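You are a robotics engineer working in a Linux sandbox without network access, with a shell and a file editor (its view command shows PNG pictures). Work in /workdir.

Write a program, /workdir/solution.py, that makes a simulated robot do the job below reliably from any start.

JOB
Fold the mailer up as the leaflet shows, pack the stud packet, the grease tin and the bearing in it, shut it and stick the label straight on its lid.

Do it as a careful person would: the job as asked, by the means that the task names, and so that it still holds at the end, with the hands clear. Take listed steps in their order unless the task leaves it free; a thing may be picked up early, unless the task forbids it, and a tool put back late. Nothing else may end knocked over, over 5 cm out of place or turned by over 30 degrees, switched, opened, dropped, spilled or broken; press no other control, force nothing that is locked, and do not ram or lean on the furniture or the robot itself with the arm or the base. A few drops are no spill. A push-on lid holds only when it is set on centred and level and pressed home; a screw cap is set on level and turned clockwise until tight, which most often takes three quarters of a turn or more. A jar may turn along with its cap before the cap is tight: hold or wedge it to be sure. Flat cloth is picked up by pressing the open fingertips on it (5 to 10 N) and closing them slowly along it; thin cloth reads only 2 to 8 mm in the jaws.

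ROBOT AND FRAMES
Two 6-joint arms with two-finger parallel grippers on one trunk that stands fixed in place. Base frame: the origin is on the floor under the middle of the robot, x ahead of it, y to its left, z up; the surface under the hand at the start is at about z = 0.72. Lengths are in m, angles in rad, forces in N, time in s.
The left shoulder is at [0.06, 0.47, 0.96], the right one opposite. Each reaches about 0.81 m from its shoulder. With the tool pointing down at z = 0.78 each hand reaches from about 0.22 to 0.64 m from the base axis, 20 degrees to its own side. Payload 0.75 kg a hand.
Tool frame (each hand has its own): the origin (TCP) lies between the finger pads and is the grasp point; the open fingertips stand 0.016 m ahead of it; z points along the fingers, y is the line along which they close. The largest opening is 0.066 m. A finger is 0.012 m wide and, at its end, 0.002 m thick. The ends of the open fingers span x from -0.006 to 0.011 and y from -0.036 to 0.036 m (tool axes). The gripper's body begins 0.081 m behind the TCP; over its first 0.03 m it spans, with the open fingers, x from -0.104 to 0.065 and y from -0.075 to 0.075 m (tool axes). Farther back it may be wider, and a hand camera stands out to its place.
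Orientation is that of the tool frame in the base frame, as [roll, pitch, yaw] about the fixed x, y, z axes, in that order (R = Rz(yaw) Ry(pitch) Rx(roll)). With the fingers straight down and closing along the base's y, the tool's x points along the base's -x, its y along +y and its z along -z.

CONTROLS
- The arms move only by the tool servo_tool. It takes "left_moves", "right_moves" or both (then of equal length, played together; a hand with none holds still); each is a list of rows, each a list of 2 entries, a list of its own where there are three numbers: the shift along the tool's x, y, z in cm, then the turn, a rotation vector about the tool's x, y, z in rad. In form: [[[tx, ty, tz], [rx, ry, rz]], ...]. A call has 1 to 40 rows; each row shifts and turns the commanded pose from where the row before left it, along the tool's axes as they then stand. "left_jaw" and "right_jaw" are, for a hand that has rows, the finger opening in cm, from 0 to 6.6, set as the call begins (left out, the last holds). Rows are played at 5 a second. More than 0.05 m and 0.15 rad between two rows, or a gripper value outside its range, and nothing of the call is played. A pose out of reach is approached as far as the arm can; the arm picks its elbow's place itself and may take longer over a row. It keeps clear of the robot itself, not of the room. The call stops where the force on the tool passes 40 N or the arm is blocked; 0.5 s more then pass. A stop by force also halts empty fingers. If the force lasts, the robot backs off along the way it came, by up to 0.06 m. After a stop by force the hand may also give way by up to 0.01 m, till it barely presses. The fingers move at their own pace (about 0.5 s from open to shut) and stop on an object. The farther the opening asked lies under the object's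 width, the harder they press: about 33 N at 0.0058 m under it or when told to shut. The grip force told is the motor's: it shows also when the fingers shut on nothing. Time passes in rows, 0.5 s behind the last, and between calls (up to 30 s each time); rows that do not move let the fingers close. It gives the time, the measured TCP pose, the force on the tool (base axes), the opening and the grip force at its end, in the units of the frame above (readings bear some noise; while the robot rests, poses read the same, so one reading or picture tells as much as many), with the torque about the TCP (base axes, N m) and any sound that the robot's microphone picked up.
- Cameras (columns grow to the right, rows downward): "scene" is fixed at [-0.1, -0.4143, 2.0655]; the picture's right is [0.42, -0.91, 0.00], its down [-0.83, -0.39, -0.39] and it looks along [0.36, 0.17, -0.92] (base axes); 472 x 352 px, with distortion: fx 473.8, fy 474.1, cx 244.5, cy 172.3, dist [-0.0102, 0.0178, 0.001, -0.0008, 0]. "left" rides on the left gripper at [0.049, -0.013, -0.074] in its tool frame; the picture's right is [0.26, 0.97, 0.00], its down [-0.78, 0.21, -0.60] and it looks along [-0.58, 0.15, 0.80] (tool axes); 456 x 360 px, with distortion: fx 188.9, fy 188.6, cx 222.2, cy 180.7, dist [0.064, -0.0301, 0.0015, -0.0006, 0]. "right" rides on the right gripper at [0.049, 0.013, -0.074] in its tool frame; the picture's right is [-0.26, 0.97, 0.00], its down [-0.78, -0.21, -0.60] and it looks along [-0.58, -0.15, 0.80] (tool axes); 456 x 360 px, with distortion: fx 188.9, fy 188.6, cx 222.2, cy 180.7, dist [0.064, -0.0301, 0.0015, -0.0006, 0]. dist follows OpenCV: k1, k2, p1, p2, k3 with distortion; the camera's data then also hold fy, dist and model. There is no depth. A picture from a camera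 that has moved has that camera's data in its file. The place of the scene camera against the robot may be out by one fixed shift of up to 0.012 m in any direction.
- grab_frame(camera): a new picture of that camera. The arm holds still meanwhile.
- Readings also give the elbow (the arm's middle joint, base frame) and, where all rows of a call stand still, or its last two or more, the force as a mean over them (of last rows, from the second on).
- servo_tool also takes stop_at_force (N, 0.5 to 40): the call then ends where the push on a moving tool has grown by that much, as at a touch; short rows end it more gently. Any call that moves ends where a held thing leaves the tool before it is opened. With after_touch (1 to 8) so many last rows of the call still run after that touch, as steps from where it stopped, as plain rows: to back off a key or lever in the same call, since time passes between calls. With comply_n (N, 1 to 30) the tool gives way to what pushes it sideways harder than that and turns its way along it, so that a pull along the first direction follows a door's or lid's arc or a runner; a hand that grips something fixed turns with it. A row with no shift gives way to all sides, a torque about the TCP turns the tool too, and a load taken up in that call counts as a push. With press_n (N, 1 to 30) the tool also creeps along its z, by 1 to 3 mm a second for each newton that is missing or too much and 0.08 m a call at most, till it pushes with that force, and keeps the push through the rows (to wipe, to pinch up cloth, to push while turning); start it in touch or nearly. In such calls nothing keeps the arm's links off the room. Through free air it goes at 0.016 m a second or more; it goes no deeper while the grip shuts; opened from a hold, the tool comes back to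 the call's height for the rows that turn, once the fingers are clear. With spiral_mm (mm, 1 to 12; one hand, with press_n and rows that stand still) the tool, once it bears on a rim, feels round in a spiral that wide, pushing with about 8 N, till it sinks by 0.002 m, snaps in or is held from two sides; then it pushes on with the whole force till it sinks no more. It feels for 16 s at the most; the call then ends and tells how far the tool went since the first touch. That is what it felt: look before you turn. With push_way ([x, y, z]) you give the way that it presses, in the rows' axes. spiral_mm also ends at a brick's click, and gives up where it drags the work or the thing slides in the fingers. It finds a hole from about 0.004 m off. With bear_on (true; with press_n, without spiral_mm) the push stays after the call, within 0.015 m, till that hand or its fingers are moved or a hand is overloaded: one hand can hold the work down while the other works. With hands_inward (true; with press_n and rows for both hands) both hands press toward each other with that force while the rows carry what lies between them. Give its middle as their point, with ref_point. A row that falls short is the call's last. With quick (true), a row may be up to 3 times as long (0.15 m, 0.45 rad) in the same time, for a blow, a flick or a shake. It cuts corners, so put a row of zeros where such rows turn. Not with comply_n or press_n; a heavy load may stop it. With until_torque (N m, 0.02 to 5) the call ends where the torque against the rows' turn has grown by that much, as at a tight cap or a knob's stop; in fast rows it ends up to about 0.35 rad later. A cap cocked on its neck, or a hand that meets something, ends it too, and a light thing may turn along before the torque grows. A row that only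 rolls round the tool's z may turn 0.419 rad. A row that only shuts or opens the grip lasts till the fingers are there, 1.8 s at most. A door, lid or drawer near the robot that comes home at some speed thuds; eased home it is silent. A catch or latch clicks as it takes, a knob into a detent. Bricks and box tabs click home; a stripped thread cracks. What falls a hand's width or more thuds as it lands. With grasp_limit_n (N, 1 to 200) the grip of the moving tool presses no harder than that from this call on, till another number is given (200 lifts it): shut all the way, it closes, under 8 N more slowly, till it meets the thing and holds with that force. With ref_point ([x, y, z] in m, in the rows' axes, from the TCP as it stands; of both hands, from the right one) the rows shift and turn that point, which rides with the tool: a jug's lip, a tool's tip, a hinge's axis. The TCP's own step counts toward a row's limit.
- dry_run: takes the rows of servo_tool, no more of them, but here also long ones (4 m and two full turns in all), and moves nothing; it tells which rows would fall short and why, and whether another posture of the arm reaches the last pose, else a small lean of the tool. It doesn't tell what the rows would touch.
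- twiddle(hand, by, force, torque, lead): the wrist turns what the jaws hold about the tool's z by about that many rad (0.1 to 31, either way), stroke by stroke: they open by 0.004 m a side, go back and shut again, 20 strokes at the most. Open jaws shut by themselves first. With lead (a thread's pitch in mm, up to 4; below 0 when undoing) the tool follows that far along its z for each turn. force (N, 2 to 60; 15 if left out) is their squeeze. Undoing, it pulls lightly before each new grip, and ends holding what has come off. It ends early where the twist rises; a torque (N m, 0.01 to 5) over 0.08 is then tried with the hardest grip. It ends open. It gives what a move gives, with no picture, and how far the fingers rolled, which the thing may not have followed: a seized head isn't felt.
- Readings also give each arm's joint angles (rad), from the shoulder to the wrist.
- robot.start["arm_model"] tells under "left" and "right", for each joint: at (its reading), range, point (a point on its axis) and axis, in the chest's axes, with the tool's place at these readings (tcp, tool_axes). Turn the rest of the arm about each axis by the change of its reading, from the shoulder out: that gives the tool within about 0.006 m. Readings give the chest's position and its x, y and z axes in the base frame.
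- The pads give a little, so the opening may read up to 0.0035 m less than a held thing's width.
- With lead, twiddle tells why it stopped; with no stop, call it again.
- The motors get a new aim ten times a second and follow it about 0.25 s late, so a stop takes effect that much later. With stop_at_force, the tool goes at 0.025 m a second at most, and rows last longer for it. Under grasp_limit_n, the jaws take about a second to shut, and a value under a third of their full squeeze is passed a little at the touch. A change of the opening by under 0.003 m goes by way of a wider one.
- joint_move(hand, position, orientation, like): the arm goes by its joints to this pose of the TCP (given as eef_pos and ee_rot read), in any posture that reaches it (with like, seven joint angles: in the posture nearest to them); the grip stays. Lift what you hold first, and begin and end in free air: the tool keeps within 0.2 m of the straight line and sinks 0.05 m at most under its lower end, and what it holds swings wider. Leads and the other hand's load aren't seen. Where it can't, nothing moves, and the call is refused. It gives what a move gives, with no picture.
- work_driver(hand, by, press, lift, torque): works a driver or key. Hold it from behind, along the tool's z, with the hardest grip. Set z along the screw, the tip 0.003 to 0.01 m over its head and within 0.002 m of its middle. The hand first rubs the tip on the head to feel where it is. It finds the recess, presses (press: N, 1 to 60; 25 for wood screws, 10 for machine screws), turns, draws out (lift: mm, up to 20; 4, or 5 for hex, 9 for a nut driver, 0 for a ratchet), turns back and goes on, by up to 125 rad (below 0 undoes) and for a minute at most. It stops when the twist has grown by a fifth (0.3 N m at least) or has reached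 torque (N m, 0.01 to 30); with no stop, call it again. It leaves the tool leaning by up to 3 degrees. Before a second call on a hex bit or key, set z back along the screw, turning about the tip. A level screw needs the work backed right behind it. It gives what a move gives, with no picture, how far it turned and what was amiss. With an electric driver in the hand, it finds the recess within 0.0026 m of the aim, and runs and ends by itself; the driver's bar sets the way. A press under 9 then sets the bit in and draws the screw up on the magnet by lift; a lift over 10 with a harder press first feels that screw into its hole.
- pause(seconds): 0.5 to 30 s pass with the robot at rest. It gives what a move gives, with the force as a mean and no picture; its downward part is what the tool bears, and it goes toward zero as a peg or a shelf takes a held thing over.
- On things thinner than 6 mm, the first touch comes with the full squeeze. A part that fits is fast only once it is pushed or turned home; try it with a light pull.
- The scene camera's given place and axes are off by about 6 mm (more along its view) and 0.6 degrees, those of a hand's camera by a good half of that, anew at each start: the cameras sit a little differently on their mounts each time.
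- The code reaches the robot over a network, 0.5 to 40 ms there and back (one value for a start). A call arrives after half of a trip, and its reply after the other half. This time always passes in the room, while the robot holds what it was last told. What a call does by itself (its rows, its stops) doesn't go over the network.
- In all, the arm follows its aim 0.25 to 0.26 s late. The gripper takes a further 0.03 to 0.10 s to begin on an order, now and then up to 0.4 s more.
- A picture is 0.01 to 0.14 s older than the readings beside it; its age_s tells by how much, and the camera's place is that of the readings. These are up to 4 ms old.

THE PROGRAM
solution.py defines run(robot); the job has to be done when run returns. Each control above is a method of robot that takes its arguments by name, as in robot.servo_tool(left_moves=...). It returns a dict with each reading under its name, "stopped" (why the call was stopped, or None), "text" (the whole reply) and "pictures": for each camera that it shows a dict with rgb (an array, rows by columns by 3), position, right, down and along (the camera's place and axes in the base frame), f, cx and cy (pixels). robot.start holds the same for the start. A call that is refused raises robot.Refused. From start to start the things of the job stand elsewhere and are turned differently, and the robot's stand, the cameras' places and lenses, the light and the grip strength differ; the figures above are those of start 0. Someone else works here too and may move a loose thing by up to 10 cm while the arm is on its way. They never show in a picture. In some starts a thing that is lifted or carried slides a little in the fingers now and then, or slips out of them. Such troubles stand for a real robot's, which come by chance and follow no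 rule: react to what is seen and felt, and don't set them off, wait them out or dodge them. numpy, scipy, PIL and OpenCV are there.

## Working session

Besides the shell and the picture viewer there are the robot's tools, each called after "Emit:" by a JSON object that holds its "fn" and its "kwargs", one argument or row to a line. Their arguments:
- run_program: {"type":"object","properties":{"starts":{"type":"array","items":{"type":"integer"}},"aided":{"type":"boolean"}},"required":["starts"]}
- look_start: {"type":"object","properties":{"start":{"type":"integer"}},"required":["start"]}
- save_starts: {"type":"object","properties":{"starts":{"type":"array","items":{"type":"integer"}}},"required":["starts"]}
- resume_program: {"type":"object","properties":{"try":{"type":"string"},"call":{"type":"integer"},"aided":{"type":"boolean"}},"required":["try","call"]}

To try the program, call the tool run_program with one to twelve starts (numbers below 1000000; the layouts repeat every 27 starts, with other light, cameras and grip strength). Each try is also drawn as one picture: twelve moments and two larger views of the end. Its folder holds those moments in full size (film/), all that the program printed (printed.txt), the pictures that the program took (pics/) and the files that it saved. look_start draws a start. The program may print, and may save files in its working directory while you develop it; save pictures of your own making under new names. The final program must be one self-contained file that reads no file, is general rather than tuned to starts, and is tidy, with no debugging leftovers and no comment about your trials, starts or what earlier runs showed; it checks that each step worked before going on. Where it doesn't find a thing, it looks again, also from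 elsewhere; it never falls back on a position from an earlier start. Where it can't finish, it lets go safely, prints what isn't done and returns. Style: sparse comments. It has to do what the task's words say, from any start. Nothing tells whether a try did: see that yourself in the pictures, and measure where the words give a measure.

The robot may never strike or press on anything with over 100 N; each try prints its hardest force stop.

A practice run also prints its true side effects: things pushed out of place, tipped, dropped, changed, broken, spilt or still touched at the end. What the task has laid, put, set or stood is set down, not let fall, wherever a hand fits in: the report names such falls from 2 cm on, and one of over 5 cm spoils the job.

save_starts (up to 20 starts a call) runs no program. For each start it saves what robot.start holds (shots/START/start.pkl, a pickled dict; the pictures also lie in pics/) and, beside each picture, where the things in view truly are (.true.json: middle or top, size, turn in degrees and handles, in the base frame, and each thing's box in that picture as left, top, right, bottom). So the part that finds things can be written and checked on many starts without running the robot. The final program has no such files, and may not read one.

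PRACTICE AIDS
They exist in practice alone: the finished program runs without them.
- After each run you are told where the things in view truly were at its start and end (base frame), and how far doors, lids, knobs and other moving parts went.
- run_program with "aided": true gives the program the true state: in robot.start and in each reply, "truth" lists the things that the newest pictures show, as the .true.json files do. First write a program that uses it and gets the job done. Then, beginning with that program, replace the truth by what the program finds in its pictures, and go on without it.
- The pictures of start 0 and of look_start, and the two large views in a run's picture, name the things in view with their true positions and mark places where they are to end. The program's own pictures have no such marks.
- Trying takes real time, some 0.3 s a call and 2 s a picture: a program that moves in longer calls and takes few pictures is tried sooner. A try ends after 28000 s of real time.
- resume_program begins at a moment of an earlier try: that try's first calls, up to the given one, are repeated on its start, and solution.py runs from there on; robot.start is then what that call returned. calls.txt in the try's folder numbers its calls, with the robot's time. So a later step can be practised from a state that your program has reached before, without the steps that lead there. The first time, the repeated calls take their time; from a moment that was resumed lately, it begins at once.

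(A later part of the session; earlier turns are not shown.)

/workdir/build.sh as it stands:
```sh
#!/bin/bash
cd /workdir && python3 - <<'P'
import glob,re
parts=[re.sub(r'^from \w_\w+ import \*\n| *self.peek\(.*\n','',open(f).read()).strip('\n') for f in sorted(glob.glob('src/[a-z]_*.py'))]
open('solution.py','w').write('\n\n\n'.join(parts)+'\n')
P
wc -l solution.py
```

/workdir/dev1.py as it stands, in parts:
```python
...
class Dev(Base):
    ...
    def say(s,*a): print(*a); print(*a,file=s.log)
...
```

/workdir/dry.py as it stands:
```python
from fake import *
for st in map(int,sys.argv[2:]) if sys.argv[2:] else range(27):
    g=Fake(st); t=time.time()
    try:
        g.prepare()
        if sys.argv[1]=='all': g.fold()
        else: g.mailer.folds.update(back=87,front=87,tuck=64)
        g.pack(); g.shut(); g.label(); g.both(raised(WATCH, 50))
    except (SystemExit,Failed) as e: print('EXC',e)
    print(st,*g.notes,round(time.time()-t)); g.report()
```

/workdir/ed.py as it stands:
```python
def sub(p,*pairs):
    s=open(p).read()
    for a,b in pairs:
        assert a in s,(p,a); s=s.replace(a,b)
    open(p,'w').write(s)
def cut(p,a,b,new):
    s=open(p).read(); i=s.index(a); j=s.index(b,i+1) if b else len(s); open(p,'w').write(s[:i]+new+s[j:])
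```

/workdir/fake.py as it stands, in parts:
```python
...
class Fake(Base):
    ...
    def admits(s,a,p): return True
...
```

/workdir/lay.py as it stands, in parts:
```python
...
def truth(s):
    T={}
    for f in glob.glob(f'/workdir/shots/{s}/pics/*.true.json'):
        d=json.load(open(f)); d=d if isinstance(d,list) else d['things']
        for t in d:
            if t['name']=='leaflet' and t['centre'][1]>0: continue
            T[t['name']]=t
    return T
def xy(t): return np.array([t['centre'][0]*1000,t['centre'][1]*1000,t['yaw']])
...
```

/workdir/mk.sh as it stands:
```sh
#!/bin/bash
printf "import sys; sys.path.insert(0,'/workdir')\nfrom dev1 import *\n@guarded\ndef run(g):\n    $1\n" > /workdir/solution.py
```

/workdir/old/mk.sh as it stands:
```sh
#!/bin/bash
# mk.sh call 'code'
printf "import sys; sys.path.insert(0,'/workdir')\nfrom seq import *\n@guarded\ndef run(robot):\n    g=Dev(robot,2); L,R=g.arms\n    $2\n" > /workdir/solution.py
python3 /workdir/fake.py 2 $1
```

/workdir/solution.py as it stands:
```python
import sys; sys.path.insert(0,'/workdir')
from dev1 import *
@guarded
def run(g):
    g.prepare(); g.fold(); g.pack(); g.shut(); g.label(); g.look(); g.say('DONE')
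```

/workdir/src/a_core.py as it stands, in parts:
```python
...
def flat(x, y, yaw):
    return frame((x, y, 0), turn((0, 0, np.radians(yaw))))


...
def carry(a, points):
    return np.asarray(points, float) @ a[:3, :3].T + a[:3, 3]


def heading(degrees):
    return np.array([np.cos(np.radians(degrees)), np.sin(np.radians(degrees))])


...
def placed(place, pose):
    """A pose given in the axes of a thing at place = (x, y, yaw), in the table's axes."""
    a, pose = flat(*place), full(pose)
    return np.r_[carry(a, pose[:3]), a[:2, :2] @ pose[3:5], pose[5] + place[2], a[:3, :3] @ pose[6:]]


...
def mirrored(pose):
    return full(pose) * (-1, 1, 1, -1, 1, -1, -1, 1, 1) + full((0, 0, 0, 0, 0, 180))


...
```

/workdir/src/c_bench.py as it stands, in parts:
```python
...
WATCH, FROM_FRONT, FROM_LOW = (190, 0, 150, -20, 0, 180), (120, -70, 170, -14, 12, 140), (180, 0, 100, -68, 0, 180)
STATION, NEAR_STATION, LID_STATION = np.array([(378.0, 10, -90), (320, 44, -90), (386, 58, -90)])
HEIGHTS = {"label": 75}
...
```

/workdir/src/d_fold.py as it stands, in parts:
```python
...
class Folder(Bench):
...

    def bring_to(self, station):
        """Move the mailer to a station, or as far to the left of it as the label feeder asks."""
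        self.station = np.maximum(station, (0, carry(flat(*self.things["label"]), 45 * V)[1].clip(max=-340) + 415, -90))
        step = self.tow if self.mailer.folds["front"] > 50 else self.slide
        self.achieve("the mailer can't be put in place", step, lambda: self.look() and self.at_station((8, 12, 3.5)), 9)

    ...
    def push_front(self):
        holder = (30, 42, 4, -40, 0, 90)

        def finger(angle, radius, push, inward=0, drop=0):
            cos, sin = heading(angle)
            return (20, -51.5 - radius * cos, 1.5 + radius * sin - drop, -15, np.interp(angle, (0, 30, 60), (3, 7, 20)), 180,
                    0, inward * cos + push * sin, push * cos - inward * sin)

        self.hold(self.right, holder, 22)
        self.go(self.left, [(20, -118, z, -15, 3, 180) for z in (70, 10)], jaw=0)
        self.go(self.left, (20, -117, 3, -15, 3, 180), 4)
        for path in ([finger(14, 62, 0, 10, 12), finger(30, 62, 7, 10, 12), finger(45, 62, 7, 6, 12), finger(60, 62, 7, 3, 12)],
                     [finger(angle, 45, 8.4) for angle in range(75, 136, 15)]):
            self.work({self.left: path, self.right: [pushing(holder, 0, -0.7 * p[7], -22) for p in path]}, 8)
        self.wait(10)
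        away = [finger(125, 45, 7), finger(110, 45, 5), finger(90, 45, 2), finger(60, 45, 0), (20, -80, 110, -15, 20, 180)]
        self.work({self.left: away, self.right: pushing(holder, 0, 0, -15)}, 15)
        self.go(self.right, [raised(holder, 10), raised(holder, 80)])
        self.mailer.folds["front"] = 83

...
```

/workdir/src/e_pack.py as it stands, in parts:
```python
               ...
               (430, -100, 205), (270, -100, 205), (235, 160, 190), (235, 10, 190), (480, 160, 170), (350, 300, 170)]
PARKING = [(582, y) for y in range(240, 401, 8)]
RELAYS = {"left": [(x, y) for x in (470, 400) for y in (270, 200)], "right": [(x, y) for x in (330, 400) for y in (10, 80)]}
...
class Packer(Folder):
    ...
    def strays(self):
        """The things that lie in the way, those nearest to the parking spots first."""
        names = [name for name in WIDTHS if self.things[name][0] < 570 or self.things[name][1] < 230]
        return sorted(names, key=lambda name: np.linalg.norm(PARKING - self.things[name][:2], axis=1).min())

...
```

```bash
cd /workdir && sed -n 128,142p runs/085_start6/log.txt | cut -c1-250; grep -n "^155\b\|^ *155[ :.]" runs/085_start6/calls.txt | cut -c1-300; grep -n "admits" src/*.py
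```

```text
#144 L(-30 -79 3) e(-1 -2 -2) F(-5 -6 22) o63 M(0 0 -1) 
#145 L(-30 -72 21) e(-1 -4 0) F(-4 -7 22) o58 M(0 0 -1) fw=37 
#146 L(-30 -75 22) e(0 -2 0) F(4 4 0) o62 M(1 1 -1) fw=12 
#147 L(-30 -75 25) e(0 -3 -2) F(5 5 -3) M(1 1 -1) 
#148 L(-30 -82 64) e(1 -2 0) F(5 2 -3) M(1 1 -1) 
#149 L(-190 0 150) e(0 0 2) F(3 3 -1) R(190 0 150) e(-1 1 1) F(-3 4 -2) M(1 1 -1) 
#150 L(-190 0 150) e(0 0 2) F(3 3 -1) R(190 0 150) e(-1 0 1) F(-3 4 -1) M(1 1 -1) 
look#152 t214 (0.95) (375 2 -89) e(0 1 1) fw 11?
ck 152 look
#153 R(30 42 13) e(-1 -1 1) F(3 -3 3) M(1 0 -1) 
#154 R(30 42 4) e(0 0 -2) F(2 -1 22) M(1 0 -1) 
#155 L(-20 -118 10) e(0 -2 19) F(-2 -2 1) M(1 0 -1) 
  !#155 m can: row 10 (row 10: the arm would meet the robot's body; short by 0.017 m and 0.0 rad)
right_eef_pos: [0.4302, -0.0458, 0.7405]
right_ee_rot: [2.42
155:155 222.2 s servo_tool
src/a_core.py:291:    def admits(self, arm, path):
src/f_label.py:50:                if self.admits(self.right, [placed(facing(label, v), shifted(label_pinch(v, *angles), 10, 0, height + z)) for z in range(46, -5, -5)]):
```

```bash
cd /workdir && cat > exp1.py <<'E'
from dev1 import *
def test(g):
    def finger(angle, radius, push, inward=0, drop=0):
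        cos, sin = heading(angle)
        return (20, -51.5 - radius * cos, 1.5 + radius * sin - drop, -15, np.interp(angle, (0, 30, 60), (3, 7, 20)), 180,
                0, inward * cos + push * sin, push * cos - inward * sin)
    def minx(path):
        for x in range(350,396,2):
            if g.admits(g.left,[placed((x,5,-90),mirrored(p)) for p in [(20,-100,90,-15,0,180)]+path]): return x
    for lean in (3,0,-2,-4): g.say('descent',lean,minx([(20,-118,z,-15,lean,180) for z in (70,30,20,10)]+[(20,-117,3,-15,lean,180)]))
    for a in [(14, 62, 0, 10, 12), (22,62,4,10,12),(30, 62, 7, 10, 12), (45, 62, 7, 6, 12), (60, 62, 7, 3, 12)]: g.say(a,minx([finger(*a)]))
E
./mk.sh "g.load('085_start6',152); import exp1; exp1.test(g)"
```

```text
(no output)
```

Emit:
{"fn": "resume_program", "kwargs": {
  "try": "085_start6",
  "call": 152,
  "aided": true
}}

```text
start 6: the program ran to its end; ended at 216 s after 86 calls; force stops 0; side effects: none; picture: runs/086_start6/film.png
truly, at the start (base frame, m): mailer middle [0.312, -0.102, 0.721], turned -86.0 degrees; stud packet middle [0.523, 0.162, 0.728], turned -160.0 degrees; mailer inside top [0.316, -0.101, 0.723], turned -86.0 degrees; grease tin middle [0.499, 0.242, 0.728], turned 135.0 degrees; bearing middle [0.362, 0.25, 0.728], turned -27.0 degrees; label middle [0.251, -0.509, 0.795], turned -72.0 degrees; mailer right outer wall middle [0.321, -0.22, 0.721], turned to -0.0 degrees (shut 90.0, open 0.0); mailer right back ear middle [0.401, -0.203, 0.721], turned to 0.0 degrees (shut 90.0, open 0.0); mailer right wall top middle [0.324, -0.254, 0.721], turned to -0.0 degrees (shut 90.0, open 0.0); mailer right inner wall middle [0.327, -0.287, 0.721], turned to -0.0 degrees (shut 90.0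, open 0.0); mailer right front ear middle [0.24, -0.215, 0.721], turned to -0.0 degrees (shut 90.0, open 0.0); mailer back wall middle [0.394, -0.095, 0.721], turned to -0.0 degrees (shut 90.0, open 0.0); mailer right lid wing middle [0.482, -0.188, 0.721], turned to 0.0 degrees (shut 90.0, open 0.0); mailer left inner wall middle [0.298, 0.083, 0.721], turned to -0.0 degrees (shut 90.0, open 0.0); mailer left wall top middle [0.3, 0.051, 0.721], turned to -0.0 degrees (shut 90.0, open 0.0); mailer front wall middle [0.231, -0.108, 0.721], turned to 0.0 degrees (shut 90.0, open 0.0)
truly, at the end (base frame, m): mailer middle [0.376, -0.001, 0.722], turned -90.0 degrees; stud packet middle [0.588, 0.336, 0.728], turned -145.0 degrees; mailer inside top [0.38, -0.001, 0.723], turned -90.0 degrees; grease tin middle [0.586, 0.398, 0.728], turned -14.0 degrees; bearing middle [0.587, 0.27, 0.728], turned -11.0 degrees; label middle [0.251, -0.509, 0.795], turned -72.0 degrees; mailer right inner wall middle [0.377, -0.187, 0.722], turned to -0.0 degrees (shut 90.0, open 0.0); mailer left inner wall middle [0.376, 0.185, 0.722], turned to 0.0 degrees (shut 90.0, open 0.0); mailer right wall top middle [0.377, -0.154, 0.722], turned to -0.0 degrees (shut 90.0, open 0.0); mailer left wall top middle [0.376, 0.152, 0.722], turned to 0.1 degrees (shut 90.0, open 0.0); mailer right outer wall middle [0.377, -0.12, 0.722], turned to 0.1 degrees (shut 90.0, open 0.0); mailer left outer wall middle [0.376, 0.118, 0.722], turned to 0.2 degrees (shut 90.0, open 0.0); mailer right front ear middle [0.297, -0.109, 0.728], turned to 0.0 degrees (shut 90.0, open 0.0); mailer left front ear middle [0.296, 0.106, 0.728], turned to 0.0 degrees (shut 90.0, open 0.0); mailer right back ear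 middle [0.457, -0.108, 0.722], turned to 0.1 degrees (shut 90.0, open 0.0); mailer left back ear middle [0.457, 0.107, 0.722], turned to 0.1 degrees (shut 90.0, open 0.0)
truly, parts that move: mailer right outer wall turns from 90 (shut) to 0 (open) degrees: -0 at the start, -0 to 0.1 on the way, 0.1 at the end; mailer right back ear turns from 90 (shut) to 0 (open) degrees: 0 at the start, 0 to 0.1 on the way, 0.1 at the end; mailer right wall top turns from 90 (shut) to 0 (open) degrees: -0 at the start, -0 to -0 on the way, -0 at the end; mailer right inner wall turns from 90 (shut) to 0 (open) degrees: -0 at the start, -0 to -0 on the way, -0 at the end; mailer right front ear turns from 90 (shut) to 0 (open) degrees: -0 at the start, -0 to -0 on the way, 0 at the end; mailer back wall turns from 90 (shut) to 0 (open) degrees: -0 at the start, -0 to -0 on the way, -0 at the end; mailer right lid wing turns from 90 (shut) to 0 (open) degrees: 0 at the start, 0 to 0 on the way, 0 at the end; mailer left inner wall turns from 90 (shut) to 0 (open) degrees: -0 at the start, -0 to 0.1 on the way, 0 at the end
```

```bash
cd /workdir && cat $(ls -d runs/* | tail -1)/out.txt
```

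```text
descent 3 384
descent 0 378
descent -2 374
descent -4 370
(14, 62, 0, 10, 12) 364
(22, 62, 4, 10, 12) 360
(30, 62, 7, 10, 12) 354
(45, 62, 7, 6, 12) 360
(60, 62, 7, 3, 12) 360
```

```bash
cd /workdir && python3 - <<'E'
from ed import *
sub('src/d_fold.py',("[(20, -118, z, -15, 3, 180) for z in (70, 10)]","[(20, -119, z, -15, -5, 180) for z in (70, 10)]"),("(20, -117, 3, -15, 3, 180)","(20, -118, 3, -15, -5, 180)"))
sub('src/c_bench.py',("(378.0, 10, -90)","(380.0, 10, -90)"))
E
for s in 9 22; do grep -n "parked\|again\|RECOVER" runs/085_start$s/out.txt | cut -c1-160 | head -6; done; for s in 5 7 10 12 15 16 19 23 25 6; do echo $s $(grep "parked" runs/085_start$s/out.txt | sed 's/parked#[0-9]* //'); done; cat lay.py; python3 - <<'E'
import lay,numpy as np
for s in range(27):
    T=lay.truth(s); print(s,*[f"{n[:2]}{tuple(int(v) for v in lay.xy(T[n]))}" for n in ('grease tin','bearing','stud packet','mailer','label') if n in T])
E
```

```text
2:  parked#57 bearing (582 376 0)
3:  again#64 stud packet (501 33 264)
4:  parked#80 stud packet (585 298 60)
5:  parked#96 grease tin (402 272 0)
6:  parked#112 grease tin (402 272 0)
7:  parked#128 grease tin (398 270 0)
2:  parked#57 grease tin (584 379 0)
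3:  again#64 stud packet (520 105 140)
4:  parked#80 stud packet (579 294 240)
6:  parked#96 bearing (472 270 0)
7:  parked#112 bearing (468 272 0)
8:  parked#128 bearing (470 268 0)
5 grease tin (584 402 0) bearing (582 346 0) stud packet (591 286 44)
7 bearing (580 376 0) stud packet (580 310 28) grease tin (585 240 0)
10 stud packet (576 398 208) bearing (584 322 0) grease tin (584 264 0)
12 stud packet (579 398 28) bearing (584 322 0) grease tin (582 262 0)
15 grease tin (580 400 0) bearing (580 342 0) stud packet (578 277 212)
16 grease tin (588 402 0) stud packet (582 333 36) bearing (582 274 0)
19 grease tin (580 398 0) bearing (580 336 0) stud packet (582 270 36)
23 grease tin (582 403 0) bearing (582 346 0) stud packet (576 278 208) grease tin (580 400 0)
25 bearing (584 402 0) grease tin (584 347 0) stud packet (576 277 208)
6 grease tin (580 400 0) stud packet (582 338 216) bearing (582 272 0)
import json,glob,numpy as np
def truth(s):
    T={}
    for f in glob.glob(f'/workdir/shots/{s}/pics/*.true.json'):
        d=json.load(open(f)); d=d if isinstance(d,list) else d['things']
        for t in d:
            if t['name']=='leaflet' and t['centre'][1]>0: continue
            T[t['name']]=t
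    return T
def xy(t): return np.array([t['centre'][0]*1000,t['centre'][1]*1000,t['yaw']])
if __name__=='__main__':
    for s in range(27):
        T=truth(s); print(s,*[n[:2]+('(%d %d %d)'%tuple(xy(T[n])) if n in T else '?') for n in ('mailer','label','leaflet','stud packet')],*[n[:2]+('(%d %d)'%tuple(xy(T[n])[:2]) if n in T else '?') for n in ('grease tin','bearing')], 'fe(%d %d %d)'%tuple(xy(T['label feeder'])) if 'label' not in T and 'label feeder' in T else '')
0 gr(597, 24, -102) be(418, 61, 3) st(330, 173, -118) ma(301, -114, -81) la(340, -428, -114)
1 gr(534, 143, 141) be(527, 51, 105) st(329, 122, 27) ma(423, -119, 144) la(251, -434, -124)
2 gr(475, 259, -122) be(420, 137, 145) st(252, 296, -146) ma(304, -15, -96) la(411, -496, -84)
3 gr(545, 89, 156) be(472, 43, 2) st(259, 191, -110) ma(330, -152, -88) la(250, -481, -111)
4 gr(414, 144, -103) be(295, 293, 21) st(468, 229, 14) ma(336, -71, -78) la(331, -430, -107)
5 gr(401, 130, -134) be(351, 267, -124) st(583, -2, 4) ma(392, -89, -123) la(344, -453, -81)
6 gr(499, 242, 135) be(362, 250, -27) st(523, 162, -160) ma(312, -102, -86) la(251, -509, -72)
7 gr(336, 195, -89) be(570, 168, -55) st(451, 242, 135) ma(261, -42, -78) la(351, -337, -102)
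8 gr(477, 227, -127) be(232, 260, 16) st(537, 92, -168) ma(261, -126, -96) la(352, -443, -72)
9 gr(339, 132, 145) be(504, 61, 37) st(425, 23, -99) ma(283, -180, -84) la(357, -501, -96)
10 gr(330, 248, 109) be(421, 145, 69) st(451, 245, -46) ma(312, -95, -87) la(326, -479, -84)
11 gr(242, 89, 3) be(426, 190, -135) st(469, 91, -17) ma(298, -155, -79) la(310, -472, -117)
12 gr(351, 119, -58) be(431, 95, 130) st(469, 206, -116) ma(308, -155, -78) la(362, -467, -79)
13 gr(346, 212, 116) be(482, 184, 22) st(295, 303, 55) ma(292, -54, -95) la(421, -383, -94)
14 gr(509, 230, -134) be(427, 39, 144) st(334, 94, 142) ma(318, -216, -79) la(236, -539, -98)
15 gr(415, 85, 38) be(312, 191, 74) st(302, 108, -105) ma(261, -162, -85) la(295, -486, -88)
16 gr(496, 121, 176) be(561, 8, 85) st(407, 161, 57) ma(296, -129, -111) la(362, -501, -84)
17 gr(234, 60, -100) be(361, 221, -126) st(451, 27, 17) ma(369, -200, -89) la(313, -519, -108)
18 gr(420, 308, -88) be(242, 115, 168) st(510, 53, 8) ma(274, -110, -110) la(233, -448, -99)
19 gr(416, 288, 113) be(429, 97, 108) st(309, 208, 60) ma(261, -99, -85) la(381, -372, -126)
20 gr(222, 139, 31) be(398, 243, -99) st(539, 233, 145) ma(312, -93, -106) la(380, -383, -105)
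21 gr(480, 131, 3) be(392, 319, 155) st(277, 275, 90) ma(258, -75, -103) la(228, -466, -53)
22 gr(585, 159, -128) be(259, 166, 17) st(438, 133, 145) ma(319, -90, -89) la(275, -468, -79)
23 gr(466, 143, -34) be(380, 150, -147) st(275, 254, 13) ma(274, -126, -106) la(339, -402, -120)
24 gr(348, 83, 125) be(570, 77, 94) st(252, 126, -154) ma(319, -187, -89) la(221, -482, -93)
25 gr(562, 12, 122) be(427, 239, -169) st(311, 148, -71) ma(341, -88, -121) la(389, -446, -71)
26 gr(322, 217, -59) be(452, 58, 53) st(523, 64, -93) ma(263, -113, -96) la(287, -480, -115)
```

```bash
cd /workdir && python3 - <<'E'
from ed import *
sub('src/d_fold.py',('''    def bring_to(self, station):
        """Move the mailer to a station, or as far to the left of it as the label feeder asks."""
        self.station = np.maximum(station, (0, carry(flat(*self.things["label"]), 45 * V)[1].clip(max=-340) + 415, -90))
''','''    def least_y(self):
        """How far to the right the label feeder lets the mailer lie."""
        return min(carry(flat(*self.things["label"]), 45 * V)[1], -340) + 415

    def bring_to(self, station):
        self.station = np.maximum(station, (0, self.least_y(), -90))
'''))
sub('src/e_pack.py',("range(240, 401, 8)","range(192, 401, 8)"),("self.things[name][1] < 230]","self.things[name][1] < max(self.least_y() + 155, 185)]"))
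E
(python3 dry.py all 9 7 > v/d1.txt &  python3 dry.py no 22 0 20 19 13 > v/d2.txt; wait); cat v/d1.txt v/d2.txt | cut -c1-200
```

```text
9 bel(12 -3) >(376 -60) stl(0 -101) >(312 -147) grl(0 -150) >(232 -145) grl(-8 -155) bel(-8 -120) stl(-8 -147) L(-30 50 0) 21
('prepare/clear_table/park/park/bear', 'left') (42 10 -3 42 45 -8 46 83 256 158 8)
('prepare/clear_table/park/park', 'left') (173 8 -13 50 45 -9 47 148 380 308 11)
('prepare/calibrate', 'right') (63 77 271 23 28 -19 67 48 47 -2 26)
('raise_walls/raise_wall/start_flap/pinch_up', 'left') (33 75 82 27 109 -9 47 29 20 158 4)
('fold_ears', 'right') (67 117 252 36 36 -7 82 22 116 4 24)
('fold_ears/sweep_back_ear', 'right') (55 91 283 37 39 -8 97 8 55 -5 19)
('lock_side/click_side', 'left') (52 210 140 28 44 -8 84 21 -1 239 27)
('fold_flaps/crease_tuck', 'right') (113 88 284 44 46 -6 88 7 55 6 19)
('fold_flaps/sweep_wing', 'left') (32 69 28 30 33 -7 90 -3 20 277 27)
('fold_flaps/sweep_wing', 'right') (32 69 205 40 39 -8 54 -1 20 -4 9)
('pack/put_in/bear', 'left') (27 6 17 26 40 -13 59 1 186 230 14)
('pack/put_in', 'left') (27 189 151 39 54 -9 72 2 186 230 20)
('shut/crease_lid', 'left') (103 23 17 50 80 -6 60 -7 83 232 14)
('shut/lower_lid', 'left') (98 50 26 29 14 -16 75 -11 56 229 23)
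('shut/square_up', 'left') (143 118 78 35 58 -6 84 0 50 218 23)
('shut/square_up', 'right') (18 203 184 20 61 -12 89 0 50 73 25)
time 960.7 calls 396 pics 98
7 bel(12 -61) >(376 -60) stl(0 -40) >(312 -147) grl(0 -145) >(232 -145) grl(-8 -155) bel(-8 -120) stl(-8 -147) L(-30 50 0) 21
('prepare/clear_table/park/park/bear', 'left') (41 10 -3 38 45 -7 49 98 320 259 8)
('prepare/clear_table/park/park', 'left') (173 8 -13 50 45 -9 47 128 381 308 11)
('raise_walls/raise_wall/carry_back', 'left') (36 57 -11 44 29 -10 92 8 157 297 20)
('fold_ears', 'left') (67 116 -5 31 25 -6 100 29 116 289 33)
('fold_ears/sweep_back_ear', 'right') (56 91 236 30 44 -8 89 8 55 3 16)
('fold_ears/sweep_back_ear', 'left') (55 90 -11 42 32 -8 103 9 54 327 21)
('lock_side/scoop_side', 'left') (110 206 -11 26 59 -8 114 43 73 306 42)
('lock_side/roll_side', 'left') (54 151 4 28 6 -6 106 21 15 311 38)
('lock_side/click_side', 'left') (52 210 83 21 38 -8 98 21 -1 296 34)
('fold_flaps/sweep_wing', 'left') (32 69 29 30 33 -7 91 -3 20 288 28)
('fold_flaps/sweep_wing', 'right') (32 69 194 41 40 -9 48 -1 20 4 7)
('pack/put_in/bear', 'left') (27 6 9 25 39 -13 59 1 197 241 14)
('pack/put_in', 'left') (27 189 140 38 53 -10 75 2 197 241 22)
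('shut/crease_lid', 'left') (104 23 8 51 79 -6 62 -7 83 239 15)
('shut/lower_lid', 'left') (98 50 21 30 13 -16 77 -11 56 236 23)
('shut/square_up', 'left') (143 118 78 35 57 -6 86 0 50 226 24)
('shut/square_up', 'right') (18 203 176 19 63 -12 86 0 50 77 24)
time 957.3 calls 396 pics 98
22 grl(30 -1) >(392 42) stl(0 -32) >(320 -146) bel(0 -37) >(240 -154) grl(-8 -128) bel(-15 -134) stl(-8 -146) L(-30 50 0) 14
('prepare/clear_table/park/park/pick/pick/close_in/travel', 'left') (35 32 -6 37 47 -9 74 95 298 241 31)
('prepare/clear_table/park/park', 'left') (174 9 -6 40 45 -11 49 128 371 338 12)
('prepare/calibrate', 'right') (63 77 271 23 28 -19 67 48 47 -2 26)
('pack/put_in/bear', 'left') (21 13 6 31 46 -11 56 2 138 182 12)
('shut/crease_lid', 'left') (101 26 47 48 86 -7 52 -8 83 194 10)
('shut/lower_lid', 'left') (92 53 54 24 19 -17 68 -11 56 194 19)
('shut/square_up', 'left') (137 124 101 33 64 -6 76 4 50 184 19)
('shut/square_up', 'right') (17 209 221 22 50 -12 101 4 50 61 30)
time 412.5 calls 166 pics 48
0 grl(38 -30) >(368 69) bel(0 71) >(312 -137) stl(0 -118) >(248 -143) grl(-15 -131) bel(-8 -127) stl(-8 -143) L(-30 50 0) 14
('prepare/clear_table/park/park/pick/pick/close_in/travel', 'left') (76 47 -8 23 55 -7 61 82 320 215 23)
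('prepare/clear_table/park/park/pick/pick/close_in', 'left') (59 20 82 23 55 -5 49 32 342 215 4)
('prepare/clear_table/park/park', 'left') (175 8 -8 63 55 -9 51 128 394 285 13)
('prepare/calibrate', 'right') (63 77 271 23 28 -19 67 48 47 -2 26)
('pack/put_in/bear', 'left') (21 12 27 31 46 -11 56 -2 138 182 12)
('shut/crease_lid', 'left') (101 26 47 48 87 -7 52 -8 83 194 10)
('shut/lower_lid', 'left') (92 53 54 24 19 -17 68 -11 56 194 19)
('shut/square_up', 'left') (137 124 101 33 64 -6 76 4 50 184 19)
('shut/square_up', 'right') (17 209 221 22 50 -12 101 4 50 61 30)
time 415.7 calls 166 pics 47
20 stl(0 -36) >(400 -148) bel(0 -144) >(320 -146) grl(30 -144) >(264 48) grl(-15 -132) bel(-8 -146) stl(-8 -148) L(-30 50 0) 14
('prepare/clear_table/park/park/bear', 'left') (17 9 -5 41 35 -8 64 57 297 258 14)
('prepare/clear_table/park/park', 'left') (174 9 -10 60 35 -7 63 141 313 235 17)
('prepare/calibrate', 'right') (63 78 264 24 29 -18 64 48 47 -2 25)
('pack/put_in/pick/pick/close_in/travel', 'left') (128 21 -2 52 41 -9 55 24 234 256 24)
('pack/put_in/pick/pick/close_in', 'left') (206 15 -7 48 42 -2 63 33 285 278 14)
('pack/put_in/bear', 'left') (21 16 -5 30 42 -11 60 -1 148 193 14)
('shut/crease_lid', 'left') (101 25 41 48 85 -7 55 -8 83 202 11)
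('shut/lower_lid', 'left') (92 53 49 25 18 -17 70 -11 56 201 20)
('shut/square_up', 'left') (137 124 100 34 63 -6 78 4 50 191 20)
('shut/square_up', 'right') (17 209 213 21 53 -12 98 4 50 65 29)
time 414.7 calls 166 pics 48
19 grl(0 43) >(400 -148) bel(0 -145) >(336 -144) stl(0 -116) >(272 -141) grl(-8 -138) bel(-8 -124) stl(-15 -141) L(-30 50 0) 14
('prepare/clear_table/park/park/pick/pick/close_in', 'left') (42 103 -8 33 75 -2 70 88 248 253 19)
('prepare/clear_table/park/park/bear', 'left') (42 9 -5 35 35 -6 57 100 248 253 12)
('prepare/clear_table/park/park', 'left') (173 9 -10 61 35 -8 55 138 409 332 15)
('prepare/calibrate', 'right') (61 79 266 23 29 -18 65 48 47 -4 25)
('pack/put_in/pick/pick/close_in', 'left') (197 7 -3 49 53 -2 68 42 283 303 17)
('pack/put_in/bear', 'left') (21 8 -5 30 46 -11 59 2 145 189 13)
('shut/crease_lid', 'left') (100 26 43 48 85 -7 54 -8 83 199 11)
('shut/lower_lid', 'left') (94 54 51 25 18 -17 69 -11 56 198 19)
('shut/square_up', 'left') (137 124 100 34 63 -6 78 4 50 189 20)
('shut/square_up', 'right') (18 209 216 22 52 -12 99 4 50 62 30)
time 415.6 calls 167 pics 48
13 bel(0 -4) >(400 -148) grl(0 -152) >(336 -144) stl(-15 -125) >(272 -141) grl(-8 -124) bel(-8 -138) stl(-15 -141) L(-30 50 0) 13
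('prepare/clear_table/park/park/bear', 'left') (15 9 -5 32 35 -7 66 64 313 276 16)
('prepare/clear_table/park/park', 'left') (173 9 -10 56 35 -7 64 94 354 303 20)
('prepare/calibrate', 'right') (62 76 258 24 31 -17 62 48 47 -6 24)
('pack/put_in/pick/pick/close_in', 'left') (197 7 -3 49 53 -2 68 35 283 303 17)
('pack/put_in/bear', 'left') (21 8 -5 29 44 -12 63 2 157 201 15)
('shut/crease_lid', 'left') (101 26 35 49 84 -7 57 -8 83 208 12)
('shut/lower_lid', 'left') (92 54 45 26 16 -17 72 -11 56 208 21)
('shut/square_up', 'left') (137 124 94 34 62 -6 80 4 50 197 21)
('shut/square_up', 'right') (18 209 207 21 55 -12 96 4 50 67 28)
('label/lay_label/peel/measure_label/travel', 'right') (97 117 319 45 111 -6 112 199 216 -10 58)
('label/lay_label/peel', 'right') (130 127 511 54 116 -9 115 221 401 -10 42)
('label/lay_label', 'right') (74 143 312 51 49 -5 114 19 23 -2 27)
time 409.3 calls 166 pics 48
```

```bash
cd /workdir && sed -n 260,490p src/d_fold.py; cat src/f_label.py
```

```text
            self.work({holder: above, arm: (190, -40, 80, -44, 0, 174)})
            self.hold(holder, floor, 20)
            for ear in unfolded():
                ears[ear](arm)
            self.work({holder: [raised(floor, 6)] + above[::-1], arm: (190, 0, 90, -50, 0, 120)})

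        self.attempt("an ear isn't folded in", step, lambda: self.look(*ears) and not unfolded())

    def hold_ears(self, arm):
        """Press on a side's ears and draw them together until the walls stand upright. Tells the way off."""
        def walls():
            return np.array([self.mailer.folds["front"], self.mailer.folds["back"]])

        def ends():
            return 51.5 + (42.5, -46) @ heading(walls())

        def pose(force):
            level = full((70, np.diff(spread)[0] / 2, heights.mean(), -60, 0, 180))
            return pushing(swung(level, level[:3], U, np.clip(bearing((spread.sum(), *np.diff(heights))), -18, 10)), 0, 0, -force)

        spread, heights = 33 + ends() - ends().mean(), np.array([61.0, 61])
        self.go(arm, [shifted(pose(0), 90, 0, 45), raised(pose(0), 12)], jaw=66)
        self.settle(arm, 1.5)
        self.go(arm, [pose(0), pose(14)], 5)
        for _ in range(7):
            missing = np.clip(88 - walls(), -4, 9)
            if np.abs(missing).max() < 2.8:
                break
            spread, heights = np.maximum(spread - 0.9 * missing, ends() - 4), heights - 0.4 * np.minimum(missing, 5)
            self.go(arm, pose(18), jaw=spread.sum())
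            self.mailer.folds.update(zip(("front", "back"), walls() + missing))
            self.look(arms=[self.other(arm)])
        return [pose(0), (80, -10, 88, -60, 0, 180), (170, -20, 100, -40, 0, 180)]

    def hold_side(self, arm):
        """Grip a finished side wall. Tells the way off."""
        self.go(arm, OFF_SIDE_WALL[::-1], 20, 30)
        self.grip(arm, 0)
        self.go(arm, pushing(SIDE_WALL, -2, 0, -20))
        self.look(arms=[self.other(arm)])
        return OFF_SIDE_WALL

    def scoop_side(self, arm):
        """Get the fingers under a side's lifted edge and swing the whole side up. Tells whether it came freely."""
        def fingers(u, z, push_u=0, push_z=0):
            return u, -18, z, -21, 0, 180, push_u, 0, push_z

        self.go(arm, [fingers(226, 70), fingers(224, 10)], jaw=40)
        self.settle(arm, 1.5)
        self.go(arm, [fingers(221, 4), fingers(*on_side(6, 0, 4))], 3)
        self.go(arm, [fingers(*on_side(angle, 2, inward)) for angle, inward in ((12, 4), (20, 4), (35, 4), (50, 3), (65, 1), (78, 0))], 8)
        free = arm.lag() < 10
        self.go(arm, [fingers(*on_side(60, 1)), fingers(*on_side(40, 0)), fingers(225, 60)], 15)
        self.mailer.folds.update({("outer", arm.side): 29, ("inner", arm.side): 15})
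        self.look(("outer", arm.side), arms=[arm])
        return free and self.mailer.folds["outer", arm.side] > 20

    def roll_side(self, arm):
        """Roll a raised side over the ears with the inner finger and close the fingers round it. Tells whether it went in."""
        def finger(u, z, push_u=0, push_z=0, lean=8):
            return on_finger((u, -15, z, -lean, np.interp(u, (120, 200), (13, 0)), 270, push_u, 0, push_z), 66, U)

        self.go(arm, [finger(225, 130), finger(215, 50)], jaw=66)
        if self.mailer.folds["outer", arm.side] < 42:
            self.go(arm, [finger(*on_side(angle)) for angle in (30, 50, 65)], 8)
            if arm.lag() > 10:
                self.go(arm, [finger(*on_side(40, 0)), finger(225, 80)], 15)
                return False
            self.go(arm, [finger(*on_side(80)), finger(84, 112, -3), finger(66, 108, -3, -1)], 8)
        else:
            self.go(arm, [finger(145, 35), finger(104, 52, -4), finger(94, 68, -4)], 8)
        self.go(arm, [finger(84, 80, -3, -1), finger(77, 76, -9, -8), finger(72, 68, -5, -14, lean=4)], 5)
        for stage in ((70, 58, 3, -12), (70, 45, 8, -5), (72, 28, 7, -2)):
            self.go(arm, finger(*stage, lean=0), 5)
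            if arm.pose()[2] > stage[1] + 13:
                self.go(arm, [finger(80, 85), finger(110, 95), finger(190, 130)], 10)
                return False
        for jaw in (66, 56, 46, 36, 26):
            self.go(arm, shifted(SIDE_WALL, jaw / 2 - 16), jaw=jaw)
        return True

    def click_side(self, arm):
        """Pinch a rolled side and rock it until its tab clicks home."""
        def rocked(lean, force=0):
            return pushing(shifted(SIDE_WALL, np.clip(lean / 5, -2, 1), 0, 0, lean), -force, 0, -force)

        clicks = self.clicks
        for _ in range(3):
            self.go(arm, shifted(SIDE_WALL, -4), 8, 0)
            self.go(arm, rocked(-10))
            self.go(arm, rocked(5, 5))
            self.go(arm, rocked(11, 8))
            if self.clicks > clicks:
                break
            self.go(arm, shifted(SIDE_WALL, -2), jaw=26)
        self.go(arm, SIDE_WALL, jaw=30)
        self.go(arm, OFF_SIDE_WALL)

    def press_side(self, arm):
        lean = (-55, 0, 180)
        self.go(arm, [(160, 0, 105, *lean), (72, 0, 78, *lean)], jaw=20)
        for force in (10, 18, 26):
            self.go(arm, [(72, 0, 62, *lean, 0, 0, -force)], 5)
        self.go(arm, [(72, 0, 62, *lean), (80, 0, 85, *lean), (170, -20, 100, -40, 0, 180)], 15)

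    def lock_side(self, arm, hold):
        hinges = outer, _, inner = [(name, arm.side) for name in ("outer", "top", "inner")]
        folds, holder, clicks = self.mailer.folds, self.other(arm), self.clicks

        def step():
            self.start_flap(arm, inner, (215, -22), 0, 270, 0, 59, 9, 15)
            way_off = hold(holder)
            if folds[outer] > 80:
                self.go(arm, OFF_SIDE_WALL[::-1], 20, 30)
            if folds[outer] > 80 or (folds[outer] > 20 or self.scoop_side(arm)) and self.roll_side(arm):
                folds.update(zip(hinges, SIDE_STATES[0]))
                self.click_side(arm)
                self.press_side(arm)
            self.go(holder, way_off[0], jaw=holder.opening + 14)
            self.go(holder, way_off[1:])

        def locked():
            self.look()
            if folds[outer] < 85 or self.clicks == clicks:
                self.look(among=[dict(zip(hinges, angles)) for angles in SIDE_STATES], views=[FROM_FRONT])
            return folds[outer] > 80 and self.clicks > clicks

        self.attempt(f"the {arm.name} side wall hasn't locked", step, locked, 5)
        self.mailer.fix({name: 88 for name in hinges + [("front ear", arm.side), ("back ear", arm.side)]})

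    def crease_tuck(self):
        left, right = self.arms
        wall, grasp = (30, -53, 38, -35, 0, 180), full((40, 63.3, 198.4, -85, 0, 0))
        arc = unwound([swung(grasp, (0, 61.3, 162.4), U, a) for a in np.linspace(0, 125, 13)])
        self.go(left, [shifted(wall, 130, 0, 70), shifted(wall, 35, 0, 40), wall], 15, 30)
        self.grip(left, 0)
        self.go(left, pushing(wall, 0, 0, -12))
        self.go(right, [(165, 20, 185, -62, 0, 130), shifted(grasp, 110)], jaw=40)
        self.go(right, grasp, 15)
        self.grip(right, 0)
        self.go(right, arc[1:])
        self.go(right, arc[11:6:-1])
        self.grip(right, 24)
        self.go(right, [shifted(arc[7], 120), (170, 30, 165, -62, 0, 180)], 15)
        self.go(left, wall, jaw=24)
        self.go(left, [shifted(wall, 35, 0, 40), shifted(wall, 130, 0, 70)])
        self.mailer.folds["tuck"] = 64

    def sweep_wing(self, arm):
        """Sweep a wing round with the front finger and pinch it against the lid."""
        def jaws(u, v, push_u=0, push_v=0):
            return np.r_[u, v + 33, 110, -62, 0, 180, push_u, push_v, 0]

        holder, floor = self.other(arm), (25, -8, 4, 0, 16, 270)
        way = [(170, -42, 110, 0, 25, 270), (25, -42, 90, 0, 25, 270), (25, -14, 45, 0, 20, 270), raised(floor, 9)]
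        self.work({holder: way, arm: [shifted(jaws(165, 55), 0, 0, 20, 22), shifted(jaws(152, 92), 0, 0, 0, 22), jaws(108, 92)]}, 20, {holder: 0, arm: 66})
        self.go(holder, [floor, pushing(floor, 0, 0, -11), pushing(floor, 0, 0, -22)], 4)
        self.go(arm, [jaws(108, 62), jaws(107, 42, -1, -4), jaws(103, 27, -3, -4), jaws(94, 20, -5, -3), jaws(79, 20, -6), jaws(60, 28, -5, 2),
                      jaws(46, 33, -3, 2)], 8)
        self.go(arm, jaws(42, 23), jaw=0)
        self.wait(1)
        self.go(arm, jaws(50, 3), 8, 66)
        self.go(arm, raised(jaws(180, 3), 10), 15)
        self.go(holder, way[::-1], 20)
        self.mailer.folds["wing", arm.side] = 92

    def fold_flaps(self):
        def folded(flap, angle):
            return self.look(flap, views=(FROM_LOW, FROM_FRONT)) and self.mailer.folds[flap] > angle

        self.bring_to(LID_STATION)
        self.attempt("the tuck flap isn't creased", self.crease_tuck, lambda: folded("tuck", 35))
        for arm in self.arms[::-1]:
            self.attempt("a wing isn't folded in", lambda: self.sweep_wing(arm), lambda: folded(("wing", arm.side), 82))

    def crease_lid(self):
        """Bend the lid forward by its ridge and let it spring back."""
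        stages = (-4, 62, 0, 0), (0, 78, 6, 0), (15, 78, 7, 2), (30, 72, 5, 3), (41, 68, 3, 4), (28, 62, 0, 2), (8, 62, 0, 0)
        path = [roof(angle, tuck, 29, 16, *push) for angle, tuck, *push in stages]
        self.go(self.left, [shifted(path[0], 150, 24, 14), shifted(path[0], 0, 24, 14)], jaw=29)
        self.go(self.left, path[:5], 6)
        self.go(self.left, path[5:], 8)
        self.go(self.left, [shifted(path[-1], 0, 20, 18), shifted(path[-1], 150, 20, 18)])
        self.mailer.folds["lid"] = 15

    def lower_lid(self):
        """Bring the lid down with one finger while the other steers the tuck in."""
        (left, right), folds = self.arms, self.mailer.folds
        start, tuck = min(folds["lid"] + folds["back"] - 92, 50), min(folds["tuck"], 75)
        pin, touch = (84, 0, 63.5, -45, 0, 90), roof(start, tuck, 66, 33)
        self.go(right, [shifted(pin, 90, 0, 50), shifted(pin, 12, 0, 10), shifted(pin, 1, 0, 4)], 20, 0)
        self.settle(right)
        self.go(right, [pin, pushing(pin, 0, 0, -12), pushing(pin, 0, 0, -24)], 4)
        self.go(left, [shifted(touch, 150, 14, 22), shifted(touch, 0, 14, 22)], jaw=66)
        self.go(left, [touch, roof(start + 2, 76, 66, 33, 2), roof(start + 5, 90, 66, 33, 4)], 4)
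        self.peek()
        for angle in np.linspace(min(start + 10, 55), 68, 5):
            self.go(left, roof(angle, 113, 53, 33, 4, np.interp(angle, (25, 45), (0, 6))), 6, 54)
            self.settle(left, 4, 2)
            self.peek()
        for angle, force in ((70, 10), (80, 12), (90, 15), (90, 25)):
            self.go(left, palm(angle, force), 3, 66)
            self.peek()
            if left.pose()[2] > left.aim[2] + 8:
                break
        else:
            self.wait(15)
        self.go(left, [palm(angle, 0), raised(palm(angle, 0), 20)], 3)
        self.work({left: [raised(palm(angle, 0), 30), shifted(palm(angle, 0), 130, 0, 80)], right: [shifted(pin, 2, 0, 8), shifted(pin, 90, 0, 50)]})
        folds.update({"lid": 91, "tuck": 88, ("wing", -1): 90, ("wing", 1): 90})

    def square_up(self):
        """Press the shut mailer's front and back upright between the hands and draw it toward the robot."""
        def clamp(path):
            return {arm: [(u, -arm.side * v, z, -45, 0, 180, 0, arm.side * force, 0) for u, v, z, force in path] for arm in self.arms}

        way, squeeze = [(90, 60, 110, 0), (0, 76, 80, 0), (-14, 74, 48, 0)], [(-14, 63, 48, force) for force in (0, 3, 6, 9)]
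        self.work(clamp(way), 20, dict.fromkeys(self.arms, 0))
        self.work(clamp(squeeze), 4)
        self.wait(8)
        self.mailer.place[0] = 345
        self.work(clamp(squeeze[::-1] + way[2:]), 8)
        self.work(clamp(way[1::-1]))

    def shut(self):
        def lid_beyond(angle):
            return self.look("lid", "tuck", views=[FROM_LOW]) and self.mailer.folds["lid"] + self.mailer.folds["back"] - 90 > angle

        self.attempt("the lid isn't creased", self.crease_lid, lambda: lid_beyond(4))
        self.achieve("the lid doesn't stay shut", self.lower_lid, lambda: lid_beyond(85), 5)
        self.achieve("the lid has come open", self.square_up, lambda: lid_beyond(85), 1)
from e_pack import *

LABEL_VIEWS = [(270, -400, 260), (270, -500, 260), (350, -330, 230), (350, -560, 230), (230, -450, 220)]
LABEL_U, LABEL_V, LID_Z = 20, -1, 62
LABEL_JAW = 18
FEEDER = np.vstack([grid(range(-60, 61, 2), range(-14, 10, 2), z).reshape(-1, 3) for z in (0, -4, -8)])


def label_pinch(v, lean, tilt):
    """A pinch from the right on the label's front or back corner, with the hand tilted toward its middle."""
    square = full((16, v, 1, -lean, 0, -90 * np.sign(v)))
    return swung(square, square[:3], pose_frame(square)[:3, 1], tilt)


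def facing(place, v):
    """The label's place, taken the way round that puts its free end at v."""
    return place + (0, 0, 180 * (v > 0))


class Labeller(Bench):
    label_hold = None

    def find_label(self):
        self.survey(["label"], LABEL_VIEWS, (-680, -200))

    def measure_label(self):
        """The height of the label on the feeder, with its place seen from close above."""
        for _ in range(4):
            before = self.things["label"]
            self.travel(self.right, placed(before, (0, -10, 150, 0, 0, 90)))
            shot, = self.shoot(self.right)
            if not self.notice_again(shot, "label"):
                self.find_label()
                continue
            self.things["label"], height, share = fit_label(shot, self.things["label"], frame(HEIGHTS["label"] * Z))
            if share > 0.6 and np.abs(self.things["label"] - before).max() < 20:
                return HEIGHTS["label"] + height
        raise Failed("the label wasn't seen clearly")

    def label_grasp(self, height):
        """The figures of a pinch that fits between the feeder and the robot's stand."""
        label, options = self.things["label"], []
        points = np.r_[carry(flat(*label), FEEDER), STAND[np.abs(STAND[:, 1] - label[1]) < 200] - height * Z]
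        for v, lean, tilt in product((-28, -30, -32, 28, 30, 32), range(30, 51, 5), range(0, 30, 5)):
            room = min(6, *(clearance(placed(facing(label, v), shifted(label_pinch(v, lean, tilt), u)), points, LABEL_JAW) for u in (0, 10)))
            if room > 0:
                options.append((room + min(room, 2) + lean / 4.5 - tilt / 15 - abs(v) / 10 - 4 * (v > 0), v, lean, tilt))
        for _, v, *angles in sorted(options, reverse=True)[:40]:
            with suppress(Failed):
                if self.admits(self.right, [placed(facing(label, v), shifted(label_pinch(v, *angles), 10, 0, height + z)) for z in range(46, -5, -5)]):
                    return v, *angles
        raise Failed("the label can't be reached")

    def peel(self):
        """Take the label off the feeder. Tells the figures of the pinch with which it then slopes by 20 degrees."""
        right, height = self.right, self.measure_label()
        v, lean, tilt = self.label_grasp(height)
        place, pinch = facing(self.things["label"], v), raised(label_pinch(v, lean, tilt), height)
        self.go(right, [shifted(pinch, 10, -v / 6, 70), shifted(pinch, 10, 0, 16)], 12, LABEL_JAW, place=place)
        self.settle(right, 1.5)
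        self.go(right, shifted(pinch, 10), 4, place=place)
        self.settle(right, 1)
        self.go(right, pinch, 3, place=place)
        self.grip(right, 0)
        self.go(right, raised(pinch, 15), 2, place=place)
        self.go(right, [shifted(pinch, 0, -v / 4, 40), shifted(label_pinch(v, 50, tilt), 0, -v / 3, height + 80)], 3.5, place=place)
        return v, 70, tilt

    def label_on(self, plane):
        """The place of the peeled label on a plane in the mailer's axes, by the left camera."""
        shot, = self.shoot(self.left)
        plane = flat(*self.mailer.place) @ plane
        score, place = spot(shot, "peeled label", (-30, 30), (-30, 30), plane)
        return fit_label(shot, place, plane)[0] if score > 0.5 else None

    def lay_label(self):
        left, right = self.arms
        self.label_hold = self.label_hold or self.peel()
        laying = shifted(label_pinch(*self.label_hold), LABEL_U - 1, LABEL_V, LID_Z - 1)
        self.go(right, shifted(laying, 170, 0, 110), 15, 0)
        self.work({right: [raised(laying, 60), raised(laying, 24)], left: (60, 0, 130, -6, 0, 180)}, 12)
        self.settle(right, 1)
        error = self.label_on(frame((LABEL_U, LABEL_V, LID_Z + 15), turn(-V * np.radians(24))))
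        if error is None:
            self.label_hold = None
            raise Failed("the label isn't in the fingers")
        laying = swung(shifted(laying, 2 - error[0], -error[1]), (LABEL_U, LABEL_V, 0), Z, -error[2])
        self.go(right, raised(laying, 20), 4)
        pin = full((8 - LABEL_U, LABEL_V, LID_Z, -25, 0, 180))
        self.go(right, raised(laying, 8), 2)
        self.go(left, raised(pin, 30), jaw=48)
        self.go(left, [pin, pushing(pin, 0, 0, -9)], 4)
        self.go(right, raised(laying, 11), jaw=8)
        self.go(right, shifted(laying, 25, 0, 11), 2)
        self.go(right, [shifted(laying, 50, 0, 40), shifted(laying, 150, 0, 90)])
        self.go(left, raised(pin, 15), 5)

    def press_label(self):
        for u in (-17, 0, 17):
            dab = full((-LABEL_U - u, LABEL_V, LID_Z, -12, 0, 180))
            for opening in (0, 32, 62):
                self.go(self.left, raised(dab, 14), jaw=opening)
                self.go(self.left, [dab] + [pushing(dab, 0, 0, -8)] * 5 + [dab, raised(dab, 14)], 5)

    def label_error(self):
        self.travel(self.left, placed(self.mailer.place, mirrored((10, 0, 140, -12, 0, 180))))
        return self.label_on(frame((LABEL_U, LABEL_V, LID_Z)))

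    def label(self):
        self.achieve("the label isn't on the lid", self.lay_label, lambda: self.label_error() is not None)
        self.press_label()
        error = self.label_error()
        if error is None or np.any(np.abs(error) > (10, 10, 5)):
            raise Failed("the label isn't straight on the lid")
```

```bash
cd /workdir && ./build.sh && python3 -c "import solution" && python3 -m pyflakes solution.py 2>&1 | head
```

```text
1715 solution.py
python3.13: No module named pyflakes
```

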